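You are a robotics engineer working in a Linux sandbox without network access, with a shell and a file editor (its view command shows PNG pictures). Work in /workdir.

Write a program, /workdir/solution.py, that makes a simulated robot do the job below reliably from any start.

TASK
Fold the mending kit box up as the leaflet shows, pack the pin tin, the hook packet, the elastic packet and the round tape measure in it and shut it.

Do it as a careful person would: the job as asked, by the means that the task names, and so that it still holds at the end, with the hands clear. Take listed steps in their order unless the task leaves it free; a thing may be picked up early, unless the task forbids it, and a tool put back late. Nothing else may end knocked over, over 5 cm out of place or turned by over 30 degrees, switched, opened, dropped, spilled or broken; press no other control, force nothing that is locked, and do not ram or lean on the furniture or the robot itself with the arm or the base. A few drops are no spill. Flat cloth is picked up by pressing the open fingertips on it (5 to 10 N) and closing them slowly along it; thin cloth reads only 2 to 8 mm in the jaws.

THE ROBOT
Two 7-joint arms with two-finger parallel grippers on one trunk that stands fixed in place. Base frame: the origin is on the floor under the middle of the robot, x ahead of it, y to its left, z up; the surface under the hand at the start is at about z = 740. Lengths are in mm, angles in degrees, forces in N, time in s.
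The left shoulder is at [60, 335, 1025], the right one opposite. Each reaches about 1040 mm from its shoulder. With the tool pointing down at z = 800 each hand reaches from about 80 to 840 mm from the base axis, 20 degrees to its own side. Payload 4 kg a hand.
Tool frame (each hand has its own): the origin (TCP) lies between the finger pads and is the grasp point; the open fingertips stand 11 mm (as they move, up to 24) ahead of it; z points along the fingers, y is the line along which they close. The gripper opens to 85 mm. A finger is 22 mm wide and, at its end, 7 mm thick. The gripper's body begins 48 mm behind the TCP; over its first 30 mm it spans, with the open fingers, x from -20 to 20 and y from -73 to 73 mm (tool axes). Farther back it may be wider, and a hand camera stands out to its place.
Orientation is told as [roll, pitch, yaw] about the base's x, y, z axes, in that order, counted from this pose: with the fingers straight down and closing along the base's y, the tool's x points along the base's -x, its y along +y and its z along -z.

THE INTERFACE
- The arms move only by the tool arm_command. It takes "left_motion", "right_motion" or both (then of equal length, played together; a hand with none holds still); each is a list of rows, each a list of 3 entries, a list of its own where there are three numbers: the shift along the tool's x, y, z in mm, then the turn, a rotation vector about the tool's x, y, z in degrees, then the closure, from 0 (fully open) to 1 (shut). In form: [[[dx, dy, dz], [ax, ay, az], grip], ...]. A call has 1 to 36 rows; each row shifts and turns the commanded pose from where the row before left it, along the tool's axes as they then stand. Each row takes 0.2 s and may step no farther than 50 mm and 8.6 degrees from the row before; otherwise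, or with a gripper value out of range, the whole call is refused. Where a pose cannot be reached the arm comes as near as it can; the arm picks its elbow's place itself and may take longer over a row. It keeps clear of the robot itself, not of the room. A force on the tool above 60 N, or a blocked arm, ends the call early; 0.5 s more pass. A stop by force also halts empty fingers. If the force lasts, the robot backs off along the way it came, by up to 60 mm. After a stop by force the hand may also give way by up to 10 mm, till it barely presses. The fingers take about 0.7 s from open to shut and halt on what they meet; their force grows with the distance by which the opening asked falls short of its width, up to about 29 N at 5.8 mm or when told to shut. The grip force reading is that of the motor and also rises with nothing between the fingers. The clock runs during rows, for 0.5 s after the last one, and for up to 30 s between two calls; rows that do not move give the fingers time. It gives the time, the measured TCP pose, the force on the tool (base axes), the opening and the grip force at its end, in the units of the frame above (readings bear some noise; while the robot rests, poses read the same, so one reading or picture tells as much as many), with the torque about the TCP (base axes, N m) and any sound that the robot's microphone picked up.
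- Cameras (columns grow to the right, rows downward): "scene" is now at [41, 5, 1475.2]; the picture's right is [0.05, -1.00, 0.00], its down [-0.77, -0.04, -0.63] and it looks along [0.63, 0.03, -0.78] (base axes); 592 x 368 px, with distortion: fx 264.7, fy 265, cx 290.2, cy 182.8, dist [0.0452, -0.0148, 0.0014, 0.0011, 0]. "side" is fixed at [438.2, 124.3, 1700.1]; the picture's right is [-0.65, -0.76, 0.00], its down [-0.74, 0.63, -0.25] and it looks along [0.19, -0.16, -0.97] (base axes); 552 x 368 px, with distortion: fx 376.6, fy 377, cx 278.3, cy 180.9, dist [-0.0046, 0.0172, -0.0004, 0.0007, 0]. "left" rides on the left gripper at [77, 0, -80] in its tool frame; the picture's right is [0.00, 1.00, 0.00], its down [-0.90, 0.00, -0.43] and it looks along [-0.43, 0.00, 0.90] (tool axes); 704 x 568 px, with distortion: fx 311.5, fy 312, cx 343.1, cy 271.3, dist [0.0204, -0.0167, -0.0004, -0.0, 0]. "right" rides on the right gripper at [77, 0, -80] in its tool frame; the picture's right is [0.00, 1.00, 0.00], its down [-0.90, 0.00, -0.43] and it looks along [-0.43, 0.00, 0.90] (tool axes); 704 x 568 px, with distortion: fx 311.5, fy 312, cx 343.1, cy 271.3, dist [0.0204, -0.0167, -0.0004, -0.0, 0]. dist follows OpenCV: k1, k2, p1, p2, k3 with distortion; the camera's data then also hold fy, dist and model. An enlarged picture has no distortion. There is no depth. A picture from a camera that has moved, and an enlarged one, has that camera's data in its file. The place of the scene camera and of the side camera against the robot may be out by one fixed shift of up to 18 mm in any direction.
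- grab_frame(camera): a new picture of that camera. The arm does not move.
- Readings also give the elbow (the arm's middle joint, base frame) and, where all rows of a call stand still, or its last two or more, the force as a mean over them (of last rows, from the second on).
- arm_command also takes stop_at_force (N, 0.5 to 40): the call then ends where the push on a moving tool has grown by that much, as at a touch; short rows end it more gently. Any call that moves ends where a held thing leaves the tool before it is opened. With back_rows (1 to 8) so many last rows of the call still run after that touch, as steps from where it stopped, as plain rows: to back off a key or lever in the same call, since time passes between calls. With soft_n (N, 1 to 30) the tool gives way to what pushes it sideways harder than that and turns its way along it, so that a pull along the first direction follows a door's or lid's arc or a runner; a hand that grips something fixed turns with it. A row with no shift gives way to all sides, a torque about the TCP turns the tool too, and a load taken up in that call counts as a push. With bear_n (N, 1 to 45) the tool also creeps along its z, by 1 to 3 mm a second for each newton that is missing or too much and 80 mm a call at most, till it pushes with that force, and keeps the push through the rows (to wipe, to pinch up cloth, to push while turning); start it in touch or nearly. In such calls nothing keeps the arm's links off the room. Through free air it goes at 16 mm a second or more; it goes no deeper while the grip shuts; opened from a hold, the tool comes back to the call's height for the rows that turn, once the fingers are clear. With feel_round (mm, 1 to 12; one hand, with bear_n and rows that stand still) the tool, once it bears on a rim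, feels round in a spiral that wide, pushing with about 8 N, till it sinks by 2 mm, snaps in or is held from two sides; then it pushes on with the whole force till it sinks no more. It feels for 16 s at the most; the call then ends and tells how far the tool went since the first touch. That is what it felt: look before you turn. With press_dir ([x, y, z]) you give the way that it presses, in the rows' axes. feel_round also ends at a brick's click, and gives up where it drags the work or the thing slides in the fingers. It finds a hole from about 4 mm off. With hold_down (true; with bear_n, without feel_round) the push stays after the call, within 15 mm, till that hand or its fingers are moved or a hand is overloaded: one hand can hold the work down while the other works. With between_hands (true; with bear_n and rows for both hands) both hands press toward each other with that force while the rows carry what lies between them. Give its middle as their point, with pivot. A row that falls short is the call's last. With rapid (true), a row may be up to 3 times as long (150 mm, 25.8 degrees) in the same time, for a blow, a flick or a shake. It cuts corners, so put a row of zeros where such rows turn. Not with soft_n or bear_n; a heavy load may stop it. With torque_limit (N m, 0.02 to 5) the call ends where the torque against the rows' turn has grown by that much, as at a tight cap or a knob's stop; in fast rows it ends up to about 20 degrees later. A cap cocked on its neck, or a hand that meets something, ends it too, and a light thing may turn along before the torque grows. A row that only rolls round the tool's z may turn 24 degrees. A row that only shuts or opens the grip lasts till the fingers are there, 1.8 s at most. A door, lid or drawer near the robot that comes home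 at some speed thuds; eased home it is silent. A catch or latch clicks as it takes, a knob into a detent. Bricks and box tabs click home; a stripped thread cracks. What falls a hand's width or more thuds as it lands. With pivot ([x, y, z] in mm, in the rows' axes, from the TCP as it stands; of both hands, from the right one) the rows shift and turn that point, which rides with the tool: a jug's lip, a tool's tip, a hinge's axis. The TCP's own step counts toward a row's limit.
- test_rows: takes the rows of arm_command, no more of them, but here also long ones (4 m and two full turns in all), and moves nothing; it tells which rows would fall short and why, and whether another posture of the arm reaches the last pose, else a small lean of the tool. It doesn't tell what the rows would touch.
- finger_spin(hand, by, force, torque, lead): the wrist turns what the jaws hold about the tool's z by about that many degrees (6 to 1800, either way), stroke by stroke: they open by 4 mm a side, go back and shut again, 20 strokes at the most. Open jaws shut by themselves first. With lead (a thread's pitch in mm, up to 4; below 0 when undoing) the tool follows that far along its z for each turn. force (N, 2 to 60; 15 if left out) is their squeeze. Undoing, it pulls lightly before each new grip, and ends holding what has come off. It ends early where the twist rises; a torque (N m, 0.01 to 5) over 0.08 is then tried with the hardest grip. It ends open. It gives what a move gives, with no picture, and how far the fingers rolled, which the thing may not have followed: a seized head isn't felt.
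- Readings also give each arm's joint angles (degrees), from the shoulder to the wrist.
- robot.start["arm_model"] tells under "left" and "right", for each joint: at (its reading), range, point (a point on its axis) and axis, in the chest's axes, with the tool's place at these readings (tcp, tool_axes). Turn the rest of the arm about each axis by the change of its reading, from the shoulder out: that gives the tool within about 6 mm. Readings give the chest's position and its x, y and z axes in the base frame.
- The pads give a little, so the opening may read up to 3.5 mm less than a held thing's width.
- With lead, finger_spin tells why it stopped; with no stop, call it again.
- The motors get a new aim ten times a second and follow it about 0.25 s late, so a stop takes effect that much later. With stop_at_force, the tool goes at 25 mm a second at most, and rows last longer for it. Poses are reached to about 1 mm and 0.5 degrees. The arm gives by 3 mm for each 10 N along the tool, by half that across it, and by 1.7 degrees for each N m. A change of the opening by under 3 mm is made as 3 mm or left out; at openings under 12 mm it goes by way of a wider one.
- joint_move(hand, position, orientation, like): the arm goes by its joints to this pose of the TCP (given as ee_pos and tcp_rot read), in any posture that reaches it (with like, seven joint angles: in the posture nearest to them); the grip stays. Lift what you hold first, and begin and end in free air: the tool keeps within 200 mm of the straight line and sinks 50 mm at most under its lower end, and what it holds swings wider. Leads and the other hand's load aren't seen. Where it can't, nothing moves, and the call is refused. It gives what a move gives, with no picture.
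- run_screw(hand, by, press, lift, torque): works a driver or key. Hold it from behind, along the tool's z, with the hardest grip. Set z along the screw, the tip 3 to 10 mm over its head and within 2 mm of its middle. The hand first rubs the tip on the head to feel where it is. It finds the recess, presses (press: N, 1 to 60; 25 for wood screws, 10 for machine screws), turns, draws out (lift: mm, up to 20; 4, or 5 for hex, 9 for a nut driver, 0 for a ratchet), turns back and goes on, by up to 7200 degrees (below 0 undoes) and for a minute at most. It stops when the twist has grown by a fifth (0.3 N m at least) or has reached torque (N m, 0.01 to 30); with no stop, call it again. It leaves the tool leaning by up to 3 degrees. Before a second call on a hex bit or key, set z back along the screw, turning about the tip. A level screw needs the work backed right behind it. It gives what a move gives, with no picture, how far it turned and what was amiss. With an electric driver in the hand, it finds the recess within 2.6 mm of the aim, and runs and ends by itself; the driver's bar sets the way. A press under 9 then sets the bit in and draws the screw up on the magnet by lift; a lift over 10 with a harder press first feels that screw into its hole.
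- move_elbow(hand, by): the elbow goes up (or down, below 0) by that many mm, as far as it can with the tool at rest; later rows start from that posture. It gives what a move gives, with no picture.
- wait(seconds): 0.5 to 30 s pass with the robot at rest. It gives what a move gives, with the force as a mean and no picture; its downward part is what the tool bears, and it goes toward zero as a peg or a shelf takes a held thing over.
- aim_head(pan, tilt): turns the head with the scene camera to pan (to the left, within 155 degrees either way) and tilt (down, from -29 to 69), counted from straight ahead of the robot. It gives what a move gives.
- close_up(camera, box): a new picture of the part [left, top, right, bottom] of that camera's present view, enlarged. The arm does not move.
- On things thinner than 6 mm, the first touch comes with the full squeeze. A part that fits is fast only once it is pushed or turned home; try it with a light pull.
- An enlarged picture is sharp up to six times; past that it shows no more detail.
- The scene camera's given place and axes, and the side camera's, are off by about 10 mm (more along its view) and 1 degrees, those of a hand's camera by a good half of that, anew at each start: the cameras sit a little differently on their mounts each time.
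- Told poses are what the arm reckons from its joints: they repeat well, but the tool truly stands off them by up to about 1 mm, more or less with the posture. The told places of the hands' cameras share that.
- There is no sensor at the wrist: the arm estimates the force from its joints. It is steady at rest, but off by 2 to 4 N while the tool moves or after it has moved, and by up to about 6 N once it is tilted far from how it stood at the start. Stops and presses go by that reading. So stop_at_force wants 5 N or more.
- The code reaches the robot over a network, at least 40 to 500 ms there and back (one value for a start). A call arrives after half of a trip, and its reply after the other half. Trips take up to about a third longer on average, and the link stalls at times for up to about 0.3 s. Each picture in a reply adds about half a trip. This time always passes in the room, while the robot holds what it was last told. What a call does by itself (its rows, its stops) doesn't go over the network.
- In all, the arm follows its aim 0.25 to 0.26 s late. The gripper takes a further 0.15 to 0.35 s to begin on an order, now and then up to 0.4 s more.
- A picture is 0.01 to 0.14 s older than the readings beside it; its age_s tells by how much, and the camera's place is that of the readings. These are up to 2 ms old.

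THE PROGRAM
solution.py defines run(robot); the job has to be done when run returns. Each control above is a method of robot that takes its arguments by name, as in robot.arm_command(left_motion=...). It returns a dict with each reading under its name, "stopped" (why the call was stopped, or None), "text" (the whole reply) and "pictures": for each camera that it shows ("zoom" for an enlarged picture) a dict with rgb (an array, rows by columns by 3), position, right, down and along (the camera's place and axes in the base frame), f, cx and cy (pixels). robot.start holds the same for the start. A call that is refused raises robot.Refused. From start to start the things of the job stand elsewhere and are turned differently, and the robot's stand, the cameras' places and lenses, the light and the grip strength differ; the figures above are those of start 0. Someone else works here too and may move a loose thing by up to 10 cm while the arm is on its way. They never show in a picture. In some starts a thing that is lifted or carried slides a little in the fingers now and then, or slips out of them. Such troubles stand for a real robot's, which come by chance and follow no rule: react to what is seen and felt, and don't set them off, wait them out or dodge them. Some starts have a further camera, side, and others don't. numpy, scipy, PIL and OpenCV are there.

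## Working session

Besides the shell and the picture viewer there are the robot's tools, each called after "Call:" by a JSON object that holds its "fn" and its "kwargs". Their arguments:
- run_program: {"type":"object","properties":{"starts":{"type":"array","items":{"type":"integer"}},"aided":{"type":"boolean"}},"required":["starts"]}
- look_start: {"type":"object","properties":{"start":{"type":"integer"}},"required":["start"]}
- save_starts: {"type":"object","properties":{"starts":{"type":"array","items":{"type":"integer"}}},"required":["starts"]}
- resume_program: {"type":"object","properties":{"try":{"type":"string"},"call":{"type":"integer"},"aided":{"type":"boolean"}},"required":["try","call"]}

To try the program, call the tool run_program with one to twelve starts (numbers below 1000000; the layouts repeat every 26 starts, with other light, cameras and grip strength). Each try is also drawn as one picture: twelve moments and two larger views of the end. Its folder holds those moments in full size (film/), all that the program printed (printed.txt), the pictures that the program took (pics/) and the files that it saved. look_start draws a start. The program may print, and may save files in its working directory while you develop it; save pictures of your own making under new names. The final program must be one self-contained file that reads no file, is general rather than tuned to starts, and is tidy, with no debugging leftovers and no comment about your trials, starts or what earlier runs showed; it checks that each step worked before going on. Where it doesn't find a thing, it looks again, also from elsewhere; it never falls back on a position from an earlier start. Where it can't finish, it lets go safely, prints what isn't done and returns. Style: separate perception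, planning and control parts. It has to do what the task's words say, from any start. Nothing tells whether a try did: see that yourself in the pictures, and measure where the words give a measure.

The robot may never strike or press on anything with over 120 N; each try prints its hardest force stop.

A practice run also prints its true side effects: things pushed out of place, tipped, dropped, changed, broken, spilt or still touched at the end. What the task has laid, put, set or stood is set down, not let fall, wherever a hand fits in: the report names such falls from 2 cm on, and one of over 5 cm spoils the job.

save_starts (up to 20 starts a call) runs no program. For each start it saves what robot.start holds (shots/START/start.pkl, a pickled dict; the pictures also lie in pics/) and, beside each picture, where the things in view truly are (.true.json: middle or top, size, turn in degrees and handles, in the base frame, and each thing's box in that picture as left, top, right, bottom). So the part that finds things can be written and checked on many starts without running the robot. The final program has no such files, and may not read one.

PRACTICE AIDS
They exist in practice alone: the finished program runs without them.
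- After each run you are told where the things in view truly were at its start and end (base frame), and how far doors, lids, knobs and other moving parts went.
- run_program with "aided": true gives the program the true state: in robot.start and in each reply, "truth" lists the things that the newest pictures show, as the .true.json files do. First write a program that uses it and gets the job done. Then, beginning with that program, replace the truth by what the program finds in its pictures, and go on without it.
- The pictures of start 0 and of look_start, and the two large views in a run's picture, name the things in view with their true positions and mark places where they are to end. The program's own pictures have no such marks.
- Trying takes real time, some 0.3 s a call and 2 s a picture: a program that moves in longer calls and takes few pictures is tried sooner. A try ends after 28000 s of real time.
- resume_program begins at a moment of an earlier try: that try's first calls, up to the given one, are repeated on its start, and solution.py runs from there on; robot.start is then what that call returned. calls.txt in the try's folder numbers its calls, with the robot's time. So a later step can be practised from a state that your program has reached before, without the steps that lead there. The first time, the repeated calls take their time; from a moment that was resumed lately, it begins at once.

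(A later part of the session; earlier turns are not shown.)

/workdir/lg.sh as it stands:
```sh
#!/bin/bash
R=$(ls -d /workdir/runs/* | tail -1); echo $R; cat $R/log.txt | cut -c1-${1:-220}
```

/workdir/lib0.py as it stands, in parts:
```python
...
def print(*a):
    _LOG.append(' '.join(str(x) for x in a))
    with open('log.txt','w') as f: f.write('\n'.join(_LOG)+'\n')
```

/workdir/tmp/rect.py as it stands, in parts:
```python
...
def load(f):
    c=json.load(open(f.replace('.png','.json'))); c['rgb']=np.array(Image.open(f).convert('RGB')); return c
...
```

```bash
cd /workdir; ./lg.sh
```

```text
/workdir/runs/015_start19
t4 l [572,74,915] e[0.1,0.5,0.0] F[0,0,-2] w0 r [563,-61,915] e[0.1,0.3,-0.1] F[2,1,1] w0  
t5 l [568,44,855] e[-1.1,-0.1,0.2] F[2,1,-1] w0  
t6 l [570,44,768] e[0.1,0.5,0.4] F[0,0,0] w0  
t9 l [570,44,767] e[0.2,0.3,-0.6] F[-8,6,32] w0  
t11 r [465,-10,838] e[0.8,0.5,-0.3] F[0,1,2] w85  
t12 r [463,-10,767] e[-0.4,0.6,0.0] F[1,2,0] w85  
t13 r [470,-10,759] e[0.4,0.9,0.6] F[-1,1,3] w85  
t15 r [473,-11,759] e[-5.3,1.2,-0.3] F[-7,0,5] w86  
t17 r [484,-12,776] e[1.0,0.0,-0.3] F[1,1,-1] w85  
   TRUTH [570.0, 5.0, 741.0] -3.0 0 {}
t22 r [555,-16,777] e[0.8,1.0,-0.3] F[1,1,0] w85  
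   TRUTH [570.0, 5.0, 741.0] -4.0 0 {}
t31 r [496,-13,832] e[-0.0,-0.1,-0.2] F[2,0,-1] w85  
   TRUTH [570.0, 5.0, 741.0] -4.0 0 {}
t33 r [668,-24,839] e[0.5,-0.0,0.1] F[2,0,0] w85  
t34 r [668,-25,766] e[0.5,-0.5,-0.1] F[0,0,1] w85  
t36 r [663,-24,759] e[1.9,-0.4,0.7] F[5,0,0] w85  
t37 r [660,-26,761] e[8.4,-2.8,2.1] F[14,1,0] w86  
t40 r [656,-26,778] e[7.9,-3.3,1.7] F[13,0,-1] w86  
   TRUTH [569.0, 4.0, 741.0] -4.0 0 {'right side': 23.3}
t44 r [577,-18,778] e[0.4,0.2,0.3] F[3,2,1] w85  
   TRUTH [569.0, 4.0, 741.0] -5.0 0 {'right side': 10.3}
t54 r [635,-22,832] e[-0.0,0.4,-0.3] F[1,0,0] w85  
   TRUTH [569.0, 4.0, 741.0] -5.0 0 {'right side': 10.3}
t55 l [570,44,773] e[-0.1,-0.3,-19.4] F[1,0,-3] w0  
t56 l [569,43,823] e[-0.5,-0.6,-19.3] F[1,-1,-2] w0  
```

```bash
cd /workdir && ls && cat mk.sh lg.sh && wc -l src/*.py && cat src/10_base.py src/50_arms.py src/60_fold.py src/dev.py
```

```text
exp.py
kin.py
lg.sh
lib0.py
mk.sh
pics
runs
shots
solution.py
src
start0
tmp
#!/bin/bash
# mk.sh exp.py : development build
cd /workdir; cat src/[0-9]*.py src/dev.py $1 > solution.py; python3 -c "import solution"
#!/bin/bash
R=$(ls -d /workdir/runs/* | tail -1); echo $R; cat $R/log.txt | cut -c1-${1:-220}
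   95 src/10_base.py
  110 src/50_arms.py
   59 src/60_fold.py
   41 src/dev.py
  305 total
import numpy as np
import cv2
from scipy.spatial.transform import Rotation

# ---------------------------------------------------------------- geometry
DOWN = np.diag([-1.0, 1.0, -1.0])
UP = np.array([0.0, 0.0, 1.0])


def vec(*a):
    return np.array(a, float)


def turn(axis, deg):
    axis = np.asarray(axis, float)
    return Rotation.from_rotvec(axis / np.linalg.norm(axis) * np.radians(deg)).as_matrix()


def rot_x(deg):
    return turn((1, 0, 0), deg)


def rot_y(deg):
    return turn((0, 1, 0), deg)


def rot_z(deg):
    return turn((0, 0, 1), deg)


def rotvec(R):
    return np.degrees(Rotation.from_matrix(R).as_rotvec())


def from_rotvec(deg):
    return Rotation.from_rotvec(np.radians(deg)).as_matrix()


def from_rpy(rpy):
    return Rotation.from_euler("xyz", rpy, degrees=True).as_matrix() @ DOWN


def sind(deg):
    return np.sin(np.radians(deg))


def cosd(deg):
    return np.cos(np.radians(deg))


def wrap(deg, span=360.0):
    return (deg + span / 2) % span - span / 2


def tool(yaw, lean_v=0.0, lean_u=0.0):
    """Tool axes: turned by yaw from fingers-down, the wrist then leaning towards +v and +u."""
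    return rot_y(lean_u) @ rot_x(-lean_v) @ rot_z(yaw) @ DOWN


def tip_length(width):
    """How far the fingertips stand ahead of the TCP at this opening."""
    return np.sqrt(57.5 ** 2 - (width / 2 - 5.7) ** 2) - 32.8


def pad_corner(R, width, side):
    """Offset from the TCP of the lowest point of the face of the pad that lies towards `side`."""
    x, y, z = R.T
    sign = np.sign(y @ side) if width > 0 else 0.0
    lean = abs(x[2]) / np.hypot(x[2], z[2])
    across = -np.sign(x[2]) * (9.0 * min(1.0, lean / 0.1) + 2.0 * lean)
    ahead = tip_length(width) - 2.0 + 2.0 * np.sqrt(1 - lean ** 2)
    return x * across + y * sign * width / 2 + z * ahead


class Frame:
    """The box's frame: u away from the robot, v towards the lid, z up from the table.

    With the lid on the right this frame is left-handed, so that one plan serves both ways round.
    """

    def __init__(self, x, y, yaw, side, z):
        self.x, self.y, self.yaw, self.side, self.z = x, y, yaw, side, z
        self.axes = rot_z(yaw) @ np.diag([1.0, side, 1.0])
        self.origin = vec(x, y, z)
        self.lid_hand, self.front_hand = ("left", "right") if side > 0 else ("right", "left")

    def point(self, p):
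        return self.origin + np.asarray(p, float) @ self.axes.T

    def local(self, p):
        return (np.asarray(p, float) - self.origin) @ self.axes

    def pose(self, p, R):
        return self.point(p), self.axes @ R @ np.diag([1.0, self.side, 1.0])


# ---------------------------------------------------------------- control: the arms
HANDS = ("left", "right")
OPEN = 85.2


class Trouble(Exception):
    """A step did not come out as it should."""


def split_turn(hand, R):
    """The tool's lean (a rotation vector) and its yaw, unwrapped to the range of this hand's wrist."""
    z = R[:, 2]
    axis = np.cross(-UP, z)
    size = np.linalg.norm(axis)
    lean = axis / size * np.degrees(np.arctan2(size, -z[2])) if size > 1e-9 else np.zeros(3)
    flat = from_rotvec(lean).T @ R @ DOWN
    middle = 120.0 if hand == "left" else -120.0
    return lean, middle + wrap(np.degrees(np.arctan2(flat[1, 0], flat[0, 0])) - middle)


class Arms:
    """Moves the hands through absolute poses and keeps track of what was commanded."""

    def __init__(self, robot):
        self.robot = robot
        self.reading = robot.start
        self.pos, self.rot = {}, {}
        self.width = {h: min(OPEN, max(0.0, robot.start[h + "_gripper_width"])) for h in HANDS}
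        for hand in HANDS:
            self.adopt(hand)

    def measured(self, hand):
        return vec(*self.reading[hand + "_ee_pos"]), from_rpy(self.reading[hand + "_tcp_rot"])

    def force(self, hand):
        return vec(*self.reading[hand + "_ft_force"])

    def opening(self, hand):
        return self.reading[hand + "_gripper_width"]

    def adopt(self, hand):
        self.pos[hand], self.rot[hand] = self.measured(hand)

    def _steps(self, hand, way, step, swing):
        p0, R0, w0 = self.pos[hand], self.rot[hand], self.width[hand]
        steps = []
        for p, R, w in way:
            (lean0, yaw0), (lean, yaw) = split_turn(hand, R0), split_turn(hand, R)
            angle = np.linalg.norm(lean - lean0) * 0.6 + np.hypot(np.linalg.norm(lean - lean0) * 0.4, yaw - yaw0)
            n = max(1, int(np.ceil(max(np.linalg.norm(p - p0) / step, angle / swing))))
            for t in np.arange(1, n + 1) / n:
                steps.append((p0 + (p - p0) * t,
                              from_rotvec(lean0 + (lean - lean0) * t) @ rot_z(yaw0 + (yaw - yaw0) * t) @ DOWN,
                              w0 + (w - w0) * t))
            p0, R0, w0 = p, R, w
        return steps

    def _row(self, hand, p, R, width):
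        before = self.rot[hand]
        row = [(before.T @ (p - self.pos[hand])).tolist(), rotvec(before.T @ R).tolist(),
               float(np.clip(1 - width / OPEN, 0, 1))]
        self.pos[hand], self.rot[hand], self.width[hand] = p, R, width
        return row

    def follow(self, ways, step=40.0, swing=7.5, still=0, **options):
        """Takes each hand through its list of (position, axes, opening). Gives why it stopped, or None."""
        steps = {h: self._steps(h, way, step, swing) for h, way in ways.items()}
        count = max(map(len, steps.values())) + still
        for first in range(0, count, 36):
            rows = {h + "_motion": [self._row(h, *s[min(i, len(s) - 1)]) for i in range(first, min(first + 36, count))]
                    for h, s in steps.items()}
            self.reading = self.robot.arm_command(**rows, **options)
            log_move(self, ways)
            why = self.reading["stopped"]
            short = [line for line in self.reading["text"].split("\n") if "out of reach" in line]
            if why or short:
                for hand in HANDS if why else ways:
                    self.adopt(hand)
                return why or short[0]
        return None

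    def move(self, ways, free=False, **options):
        """As follow, but a stop is trouble. After a move that ends in free air the tracked pose is trued up."""
        why = self.follow(ways, **options)
        if why:
            raise Trouble(why)
        if free:
            for hand in ways:
                p, R = self.measured(hand)
                if np.linalg.norm(p - self.pos[hand]) > 1.5 or np.linalg.norm(rotvec(R.T @ self.rot[hand])) > 0.7:
                    self.adopt(hand)

    def shifted(self, hand, by, width=None):
        return self.pos[hand] + by, self.rot[hand], self.width[hand] if width is None else width

    def wait(self, seconds):
        self.reading = self.robot.wait(seconds=seconds)

    def bear_down(self, hand, newtons):
        """Presses straight down with a hand that is about to touch, and keeps pressing."""
        down = (self.rot[hand].T @ -UP).tolist()
        self.move({hand: [self.shifted(hand, 0)]}, still=7, bear_n=newtons, hold_down=True, press_dir=down)
        self.adopt(hand)

    def let_up(self, hand, height=75.0):
        self.move({hand: [self.shifted(hand, UP * 25)]}, step=8)
        self.move({hand: [self.shifted(hand, UP * (height - 25))]})
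        self.adopt(hand)


# ---------------------------------------------------------------- planning
CARD = 3.0


def lift_path(length, to_angle, bite=7.0):
    """Path (outwards from the crease, up from the table) of a pad's lowest edge that folds a flat flap.

    The pad first bites on the flap's edge so that friction lifts it, then slips behind it and presses it over.
    """
    path = []
    for a in np.r_[0:25:2.5, 25:to_angle:7.5, to_angle]:
        if a <= 25:
            r = length - bite
            path.append((r * cosd(a), r * sind(a) + 0.3))
        elif a < 85:
            t = (a - 25) / 60
            slack = bite * max(0.0, 1 - 3 * t)
            path.append(((length - slack) * cosd(a) + 1.5 * t * sind(a), (length - slack) * sind(a) - 9 * t))
        else:
            r = length - 10
            path.append((r * cosd(a) + 1.5 * sind(a), 1.5 + r * sind(a) - 1.5 * cosd(a)))
    return path


class Folder:
    def __init__(self, arms, frame):
        self.arms, self.frame = arms, frame

    def at(self, point, R, width, side=(0, 0, 0)):
        """The pose that puts the lowest edge of a pad at this point of the box's frame."""
        return (*self.frame.pose(np.asarray(point, float) - pad_corner(R, width, vec(*side)), R), width)

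    def hold(self, hand, u, v, R, newtons=32):
        self.arms.move({hand: [self.at((u, v, 90), R, 0)]}, free=True)
        self.arms.move({hand: [self.at((u, v, 12), R, 0), self.at((u, v, 3), R, 0)]}, step=20)
        self.arms.bear_down(hand, newtons)

    def fold_flat_flap(self, hand, crease, out, length, R, to_angle, width=OPEN):
        crease, out = vec(*crease, 0), vec(*out, 0)

        def pose(o, z):
            return self.at(crease + out * o + UP * z, R, width, out)

        arms = self.arms
        arms.move({hand: [pose(length + 8, 80)]}, free=True)
        arms.move({hand: [pose(length + 8, 8)]}, free=True)
        arms.move({hand: [pose(length + 8, 0.0), pose(length + 2, 0.0)]}, step=4)
        path = lift_path(length, to_angle)
        arms.move({hand: [pose(*path[0])]}, step=3)
        arms.move({hand: [pose(*p) for p in path[1:11]]}, step=3)
        show_truth(arms)
        arms.move({hand: [pose(*p) for p in path[11:]]}, step=8)
        arms.wait(6)
        show_truth(arms)
        back = [pose(*p) for p in path[:16:-2]]
        arms.move({hand: back + [pose(length * 0.5, length + 25)]}, step=15, free=True)
        show_truth(arms)


# ---- development only
_LOG = []
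def log(*a):
    _LOG.append(' '.join(str(x) for x in a))
    with open('log.txt', 'w') as f: f.write('\n'.join(_LOG) + '\n')
def log_move(arms, ways):
    r = arms.reading
    extra = [l[:150] for l in r['text'].split('\n') if l.startswith(('left hand','right hand')) or not l.startswith(('left', 'right', 'time', 'chest', 'head', 'stop'))]
    s = f"t{r['time']:.0f}"
    for h in ways:
        p, R = arms.measured(h)
        s += f" {h[0]} {np.round(p).astype(int).tolist()} e{np.round(p - arms.pos[h], 1).tolist()} F{np.round(arms.force(h)).astype(int).tolist()} w{r[h + '_gripper_width']:.0f}".replace(', ', ',')
    log(s, r['stopped'] or '', extra or '')
def short(n): return n.replace('mending kit box', '').strip() or 'box'
def get_truth(arms, cams=('side',)):
    th = {}
    for c in cams:
        for t in arms.robot.grab_frame(camera=c).get('truth', []): th[short(t['name'])] = t
    return th
def show_truth(arms, cams=('side',)):
    th = get_truth(arms, cams); b = th.get('box', {})
    log('   TRUTH', b.get('centre'), b.get('yaw'), b.get('tilt'), {n: t['now'] for n, t in th.items() if 'now' in t and abs(t['now']) > 1.5})
    return th
PIV = {'box': (0, 0), 'back wall': (0, 76.6), 'front wall': (0, -76.5), 'left side': (-86.5, 0), 'right side': (86.5, 0)}
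FLAT = {'lid': (0, 125.6), 'lid flap': (0, 268.6), 'left lid wing': (-82, 197.4), 'right lid wing': (82, 197.4), 'wall top': (0, -125.4), 'inner wall': (0, -132.2)}
def true_frame(th):
    A, B = [], []
    for n, t in th.items():
        p = t.get('pivot', t.get('centre'))
        if n in PIV or (n in FLAT and p[2] < 743): A.append({**PIV, **FLAT}[n]); B.append(p[:2])
    A, B = np.array(A, float), np.array(B, float); a = A - A.mean(0); b = B - B.mean(0)
    yaw = np.degrees(np.arctan2((a[:, 0] * b[:, 1] - a[:, 1] * b[:, 0]).sum(), (a * b).sum())) if len(A) > 2 else th['box']['yaw']
    o = B.mean(0) - rot_z(yaw)[:2, :2] @ A.mean(0); side = 1 if abs(yaw) < 90 else -1
    return Frame(o[0], o[1], wrap(yaw, 180), side, 740.)
def snap(arms, frame, centre=(0, 0, 20), half=150, cams=('scene',)):
    for cam in cams:
        c = arms.robot.start['pictures'].get(cam) if 0 else arms.robot.grab_frame(camera=cam)['pictures'][cam]
        d = frame.point(centre) - np.array(c['position']); z = d @ c['along']
        x, y, r = c['cx'] + c['f'] * (d @ c['right']) / z, c['cy'] + c['f'] * (d @ c['down']) / z, c['f'] * half / z
        arms.robot.close_up(camera=cam, box=[max(0, x - r), max(0, y - r * .62), x + r, y + r * .62])
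```

View /workdir/start0/pics/000_scene.png

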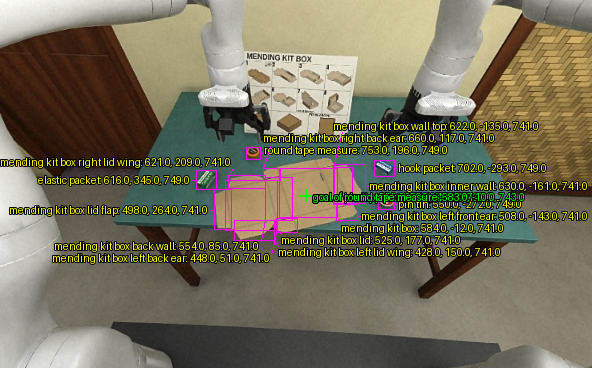

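```bash
cd /workdir && cat exp.py && ls runs tmp pics start0/pics shots/0 shots/0/pics && ./lg.sh && cat kin.py tmp/rect.py tmp/mont.py
```

```text
def run(robot):
    arms = Arms(robot); f = true_frame(get_truth(arms, ('side', 'scene'))); k = Folder(arms, f)
    L, F = f.lid_hand, f.front_hand
    arms.move({L: [k.at((0, 60, 150), tool(90, 40), 0)], F: [k.at((0, -60, 150), tool(-90, -40), 0)]}, free=True)
    k.hold(L, 0, 30, tool(90, 40))
    for s in (-1, 1):
        k.fold_flat_flap(F, (86.5 * s, -25), (s, 0), 48.5, tool(-90, -40, 5 * s), 155)
    snap(arms, f)
    arms.let_up(L)
pics:

runs:
002_start0
003_start5
004_start5
005_start5
006_start5
007_start5
008_start5
009_start5
010_start5
011_start5
012_start5
013_start5
014_start5
015_start19

shots/0:
pics
start.pkl

shots/0/pics:
000_left.json
000_left.png
000_left.true.json
000_right.json
000_right.png
000_right.true.json
000_scene.json
000_scene.png
000_scene.true.json
000_side.json
000_side.png
000_side.true.json

start0/pics:
000_left.json
000_left.png
000_right.json
000_right.png
000_scene.json
000_scene.png
000_side.json
000_side.png

tmp:
a.png
b.png
mont.py
ov.py
ov0.png
ov1.png
rect.py
/workdir/runs/015_start19
t4 l [572,74,915] e[0.1,0.5,0.0] F[0,0,-2] w0 r [563,-61,915] e[0.1,0.3,-0.1] F[2,1,1] w0  
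t5 l [568,44,855] e[-1.1,-0.1,0.2] F[2,1,-1] w0  
t6 l [570,44,768] e[0.1,0.5,0.4] F[0,0,0] w0  
t9 l [570,44,767] e[0.2,0.3,-0.6] F[-8,6,32] w0  
t11 r [465,-10,838] e[0.8,0.5,-0.3] F[0,1,2] w85  
t12 r [463,-10,767] e[-0.4,0.6,0.0] F[1,2,0] w85  
t13 r [470,-10,759] e[0.4,0.9,0.6] F[-1,1,3] w85  
t15 r [473,-11,759] e[-5.3,1.2,-0.3] F[-7,0,5] w86  
t17 r [484,-12,776] e[1.0,0.0,-0.3] F[1,1,-1] w85  
   TRUTH [570.0, 5.0, 741.0] -3.0 0 {}
t22 r [555,-16,777] e[0.8,1.0,-0.3] F[1,1,0] w85  
   TRUTH [570.0, 5.0, 741.0] -4.0 0 {}
t31 r [496,-13,832] e[-0.0,-0.1,-0.2] F[2,0,-1] w85  
   TRUTH [570.0, 5.0, 741.0] -4.0 0 {}
t33 r [668,-24,839] e[0.5,-0.0,0.1] F[2,0,0] w85  
t34 r [668,-25,766] e[0.5,-0.5,-0.1] F[0,0,1] w85  
t36 r [663,-24,759] e[1.9,-0.4,0.7] F[5,0,0] w85  
t37 r [660,-26,761] e[8.4,-2.8,2.1] F[14,1,0] w86  
t40 r [656,-26,778] e[7.9,-3.3,1.7] F[13,0,-1] w86  
   TRUTH [569.0, 4.0, 741.0] -4.0 0 {'right side': 23.3}
t44 r [577,-18,778] e[0.4,0.2,0.3] F[3,2,1] w85  
   TRUTH [569.0, 4.0, 741.0] -5.0 0 {'right side': 10.3}
t54 r [635,-22,832] e[-0.0,0.4,-0.3] F[1,0,0] w85  
   TRUTH [569.0, 4.0, 741.0] -5.0 0 {'right side': 10.3}
t55 l [570,44,773] e[-0.1,-0.3,-19.4] F[1,0,-3] w0  
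t56 l [569,43,823] e[-0.5,-0.6,-19.3] F[1,-1,-2] w0  
"""Offline arm model for choosing poses."""
import numpy as np, pickle
from scipy.spatial.transform import Rotation as Rot
M=pickle.load(open('/workdir/shots/0/start.pkl','rb'))['arm_model']
CH=np.array([0,0,1024.8])
def fk(h,q):
    m=M[h]; R=np.eye(3); t=np.zeros(3); pts=[]; axs=[]
    for a,p,q0,qi in zip(m['axis'],m['point'],m['at'],q):
        a=np.array(a); a=a/np.linalg.norm(a); p=np.array(p)
        pts.append(R@p+t+CH); axs.append(R@a)
        Q=Rot.from_rotvec(a*np.radians(qi-q0)).as_matrix()
        t=t+R@(p-Q@p); R=R@Q
    return R@np.array(m['tcp'])+t+CH, R@np.array(m['tool_axes']).T, np.array(pts), np.array(axs)
def ik(h,p,R,q=None,it=60):
    q=np.array(M[h]['at'] if q is None else q,float); lim=np.array(M[h]['range'])
    for i in range(it):
        pp,RR,pts,axs=fk(h,q)
        e=np.r_[(p-pp)/300,Rot.from_matrix(R@RR.T).as_rotvec()]
        if np.abs(e).max()<2e-4 and i>3: break
        e=e*min(1,0.3/(np.linalg.norm(e)+1e-9))
        J=np.vstack([np.cross(axs,pp-pts).T/300,axs.T])
        Jp=J.T@np.linalg.inv(J@J.T+1e-3*np.eye(6))
        g=np.zeros(7); g[:3]=np.cross(axs[:3],pts[3]-pts[:3])[:,2]/400*0.05*(i<it//2)
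        q=np.clip(q+np.degrees(Jp@e+(np.eye(7)-Jp@J)@g),lim[:,0],lim[:,1])
    pp,RR,pts,axs=fk(h,q)
    return q,np.linalg.norm(p-pp),np.degrees(np.linalg.norm(Rot.from_matrix(R@RR.T).as_rotvec())),pts
if __name__=='__main__':
    p,R,pts,_=fk('left',[29.1,87.2,17.1,1.1,-23.5,108.5,-18.6]); print(p,pts,np.linalg.norm(pts[5]-pts[1]))
import json,numpy as np,cv2,sys
from PIL import Image
def load(f):
    c=json.load(open(f.replace('.png','.json'))); c['rgb']=np.array(Image.open(f).convert('RGB')); return c
def project(c,P):
    d=P-np.array(c['position']); x=d@np.array(c['right']); y=d@np.array(c['down']); z=d@np.array(c['along'])
    x=x/z;y=y/z
    if 'dist' in c:
        k1,k2,p1,p2,k3=c['dist']; r2=x*x+y*y; k=1+k1*r2+k2*r2*r2+k3*r2**3
        x,y=x*k+2*p1*x*y+p2*(r2+2*x*x), y*k+p1*(r2+2*y*y)+2*p2*x*y
    return np.stack([c['f']*x+c['cx'],c.get('fy',c['f'])*y+c['cy']],-1)
def rect(c,o,yaw,z,u0,u1,v0,v1,s):
    a=np.radians(yaw); ex=np.array([np.cos(a),np.sin(a),0]); ey=np.array([-np.sin(a),np.cos(a),0])
    V,U=np.meshgrid(np.arange(v0,v1,1/s),np.arange(u0,u1,1/s))
    P=np.array([o[0],o[1],z])+U[...,None]*ex+V[...,None]*ey
    uv=project(c,P).astype(np.float32)
    return cv2.remap(c['rgb'],uv[...,0],uv[...,1],cv2.INTER_CUBIC)
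if __name__=='__main__':
    s=3
    A=rect(load('runs/004_start5/pics/009_zoom.png'),[637,-14],-5,743,-150,150,-200,320,s)
    B=rect(load('runs/004_start5/pics/010_zoom.png'),[637,-14],-5,743,-150,150,-200,320,s)
    A[:,250*s:]=B[:,250*s:]
    for v in range(-200,320,20):
        cv2.line(A,((v+200)*s,0),((v+200)*s,10),(255,255,0)); cv2.putText(A,str(v),((v+200)*s-10,24),0,.4,(255,255,0))
    for u in range(-140,150,20):
        cv2.line(A,(0,(u+150)*s),(10,(u+150)*s),(255,255,0)); cv2.putText(A,str(u),(12,(u+150)*s+4),0,.4,(255,255,0))
    Image.fromarray(A).save('tmp/a.png')
    W=Image.new('RGB',(1184,746)); W.paste(Image.open('runs/004_start5/pics/012_zoom.png').resize((1184,746),Image.LANCZOS)); W.save('tmp/b.png')
def unproject(c,uv,z):
    K=np.array([[c['f'],0,c['cx']],[0,c.get('fy',c['f']),c['cy']],[0,0,1.]])
    n=cv2.undistortPoints(np.array(uv,float).reshape(-1,1,2),K,np.array(c.get('dist',[0]*5),float)).reshape(-1,2)
    d=n[:,:1]*np.array(c['right'])+n[:,1:]*np.array(c['down'])+np.array(c['along']); p=np.array(c['position'])
    return p+d*((z-p[2])/d[:,2:])
import sys
from PIL import Image, ImageDraw
# usage: mont.py out cols width files...
out,cols,w=sys.argv[1],int(sys.argv[2]),int(sys.argv[3]); fs=sys.argv[4:]
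ims=[Image.open(f).convert('RGB') for f in fs]
ims=[i.resize((w,int(i.height*w/i.width)),Image.LANCZOS) for i in ims]
h=max(i.height for i in ims); rows=(len(ims)+cols-1)//cols
W=Image.new('RGB',(w*cols,h*rows))
for k,(i,f) in enumerate(zip(ims,fs)):
    ImageDraw.Draw(i).text((3,3),f.split('/')[-1][:-4],fill=(255,255,0)); W.paste(i,((k%cols)*w,(k//cols)*h))
W.save(out)
```

```bash
cd /workdir && ls runs/002_start0 runs/002_start0/pics runs/003_start5/pics runs/004_start5/pics runs/015_start19 runs/015_start19/film && cat shots/0/pics/000_side.true.json | python3 -c "
import json,sys
for t in json.load(sys.stdin): print(t)"
```

```text
runs/002_start0:
calls.txt
film
film.png
pics
printed.txt
solution.py

runs/002_start0/pics:
000_left.json
000_left.png
000_right.json
000_right.png
000_scene.json
000_scene.png
000_side.json
000_side.png
001_zoom.json
001_zoom.png
002_zoom.json
002_zoom.png
003_zoom.json
003_zoom.png
004_zoom.json
004_zoom.png
005_zoom.json
005_zoom.png

runs/003_start5/pics:
000_left.json
000_left.png
000_right.json
000_right.png
000_scene.json
000_scene.png
000_side.json
000_side.png
003_left.json
003_left.png
004_zoom.json
004_zoom.png
007_left.json
007_left.png
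009_left.json
009_left.png
010_scene.json
010_scene.png

runs/004_start5/pics:
000_left.json
000_left.png
000_right.json
000_right.png
000_scene.json
000_scene.png
000_side.json
000_side.png
003_left.json
003_left.png
004_zoom.json
004_zoom.png
007_left.json
007_left.png
008_zoom.json
008_zoom.png
009_zoom.json
009_zoom.png
010_zoom.json
010_zoom.png
012_zoom.json
012_zoom.png
013_zoom.json
013_zoom.png
014_zoom.json
014_zoom.png

runs/015_start19:
calls.txt
film
film.png
log.txt
pics
printed.txt
solution.py

runs/015_start19/film:
00_0s.png
01_0s.png
02_7s.png
03_12s.png
04_17s.png
05_28s.png
06_28s.png
07_34s.png
08_39s.png
09_50s.png
10_54s.png
11_56s.png
time_s
things
```

```bash
cd /workdir && python3 tmp/mont.py tmp/a.png 2 800 runs/002_start0/pics/00[1-5]_zoom.png && python3 -c "
import json
for t in json.load(open('shots/0/pics/000_side.true.json'))['things']: print(t)"
```

```text
{'name': 'mending kit box', 'centre': [584.0, -12.0, 741.0], 'size': [173.0, 153.0, 3.0], 'yaw': 17.0, 'tilt': 0, 'foot_top_z': [740.0, 743.0], 'box': [247, 157, 327, 239]}
{'name': 'pin tin', 'centre': [550.0, -272.0, 749.0], 'size': [48.0, 48.0, 18.0], 'yaw': 139.0, 'tilt': 0, 'foot_top_z': [740.0, 758.0], 'box': [355, 135, 374, 152]}
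{'name': 'mending kit box inside', 'top': [583.0, -10.0, 743.0], 'size': [146.0, 116.0], 'yaw': 17.0}
{'name': 'hook packet', 'centre': [702.0, -293.0, 749.0], 'size': [56.0, 38.0, 18.0], 'yaw': -131.0, 'tilt': 0, 'foot_top_z': [740.0, 758.0], 'box': [321, 92, 343, 108]}
{'name': 'elastic packet', 'centre': [616.0, 345.0, 749.0], 'size': [66.0, 36.0, 18.0], 'yaw': 161.0, 'tilt': 0, 'foot_top_z': [740.0, 758.0]}
{'name': 'round tape measure', 'centre': [753.0, 196.0, 749.0], 'size': [50.0, 50.0, 18.0], 'yaw': -124.0, 'tilt': 0, 'foot_top_z': [740.0, 758.0]}
{'name': 'mending kit box lid', 'centre': [525.0, 177.0, 741.0], 'moves': 'turns', 'axis': [0.95, 0.3, 0.0], 'pivot': [547.0, 108.0, 741.0], 'now': -0.0, 'shut_open': [90.0, 0.0], 'box': [201, 239, 285, 306]}
{'name': 'mending kit box back wall', 'centre': [554.0, 85.0, 741.0], 'moves': 'turns', 'axis': [0.95, 0.3, 0.0], 'pivot': [561.0, 61.0, 741.0], 'now': -0.0, 'shut_open': [90.0, 0.0], 'box': [260, 222, 297, 256]}
{'name': 'mending kit box left lid wing', 'centre': [428.0, 150.0, 741.0], 'handles': [[411.0, 156.0, 741.0]], 'moves': 'turns', 'axis': [-0.3, 0.95, 0.0], 'pivot': [447.0, 152.0, 741.0], 'now': 0.0, 'shut_open': [90.0, 0.0], 'box': [256, 257, 289, 307]}
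{'name': 'mending kit box lid flap', 'centre': [498.0, 264.0, 741.0], 'handles': [[494.0, 276.0, 741.0]], 'moves': 'turns', 'axis': [0.95, 0.3, 0.0], 'pivot': [504.0, 245.0, 741.0], 'now': 0.0, 'shut_open': [90.0, 0.0], 'box': [196, 276, 252, 313]}
{'name': 'mending kit box right lid wing', 'centre': [621.0, 209.0, 741.0], 'handles': [[631.0, 224.0, 741.0]], 'moves': 'turns', 'axis': [0.3, -0.95, 0.0], 'pivot': [604.0, 201.0, 741.0], 'now': 0.0, 'shut_open': [90.0, 0.0]}
{'name': 'mending kit box left front ear', 'centre': [508.0, -143.0, 741.0], 'handles': [[525.0, -161.0, 741.0]], 'moves': 'turns', 'axis': [-0.95, -0.3, 0.0], 'pivot': [499.0, -115.0, 741.0], 'now': -0.0, 'shut_open': [90.0, 0.0], 'box': [328, 173, 350, 200]}
{'name': 'mending kit box left back ear', 'centre': [448.0, 51.0, 741.0], 'handles': [[451.0, 74.0, 741.0]], 'moves': 'turns', 'axis': [0.95, 0.3, 0.0], 'pivot': [455.0, 25.0, 741.0], 'now': 0.0, 'shut_open': [90.0, 0.0], 'box': [287, 239, 313, 265]}
{'name': 'mending kit box right back ear', 'centre': [660.0, 117.0, 741.0], 'handles': [[650.0, 136.0, 741.0]], 'moves': 'turns', 'axis': [0.95, 0.3, 0.0], 'pivot': [669.0, 91.0, 741.0], 'now': 0.0, 'shut_open': [90.0, 0.0]}
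{'name': 'mending kit box inner wall', 'centre': [630.0, -161.0, 741.0], 'handles': [[635.0, -177.0, 741.0]], 'moves': 'turns', 'axis': [-0.95, -0.3, 0.0], 'pivot': [623.0, -138.0, 741.0], 'now': -0.0, 'shut_open': [90.0, 0.0], 'box': [283, 127, 344, 171]}
{'name': 'mending kit box wall top', 'centre': [622.0, -135.0, 741.0], 'moves': 'turns', 'axis': [-0.95, -0.3, 0.0], 'pivot': [621.0, -132.0, 741.0], 'now': -0.0, 'shut_open': [90.0, 0.0], 'box': [282, 140, 337, 174]}
```

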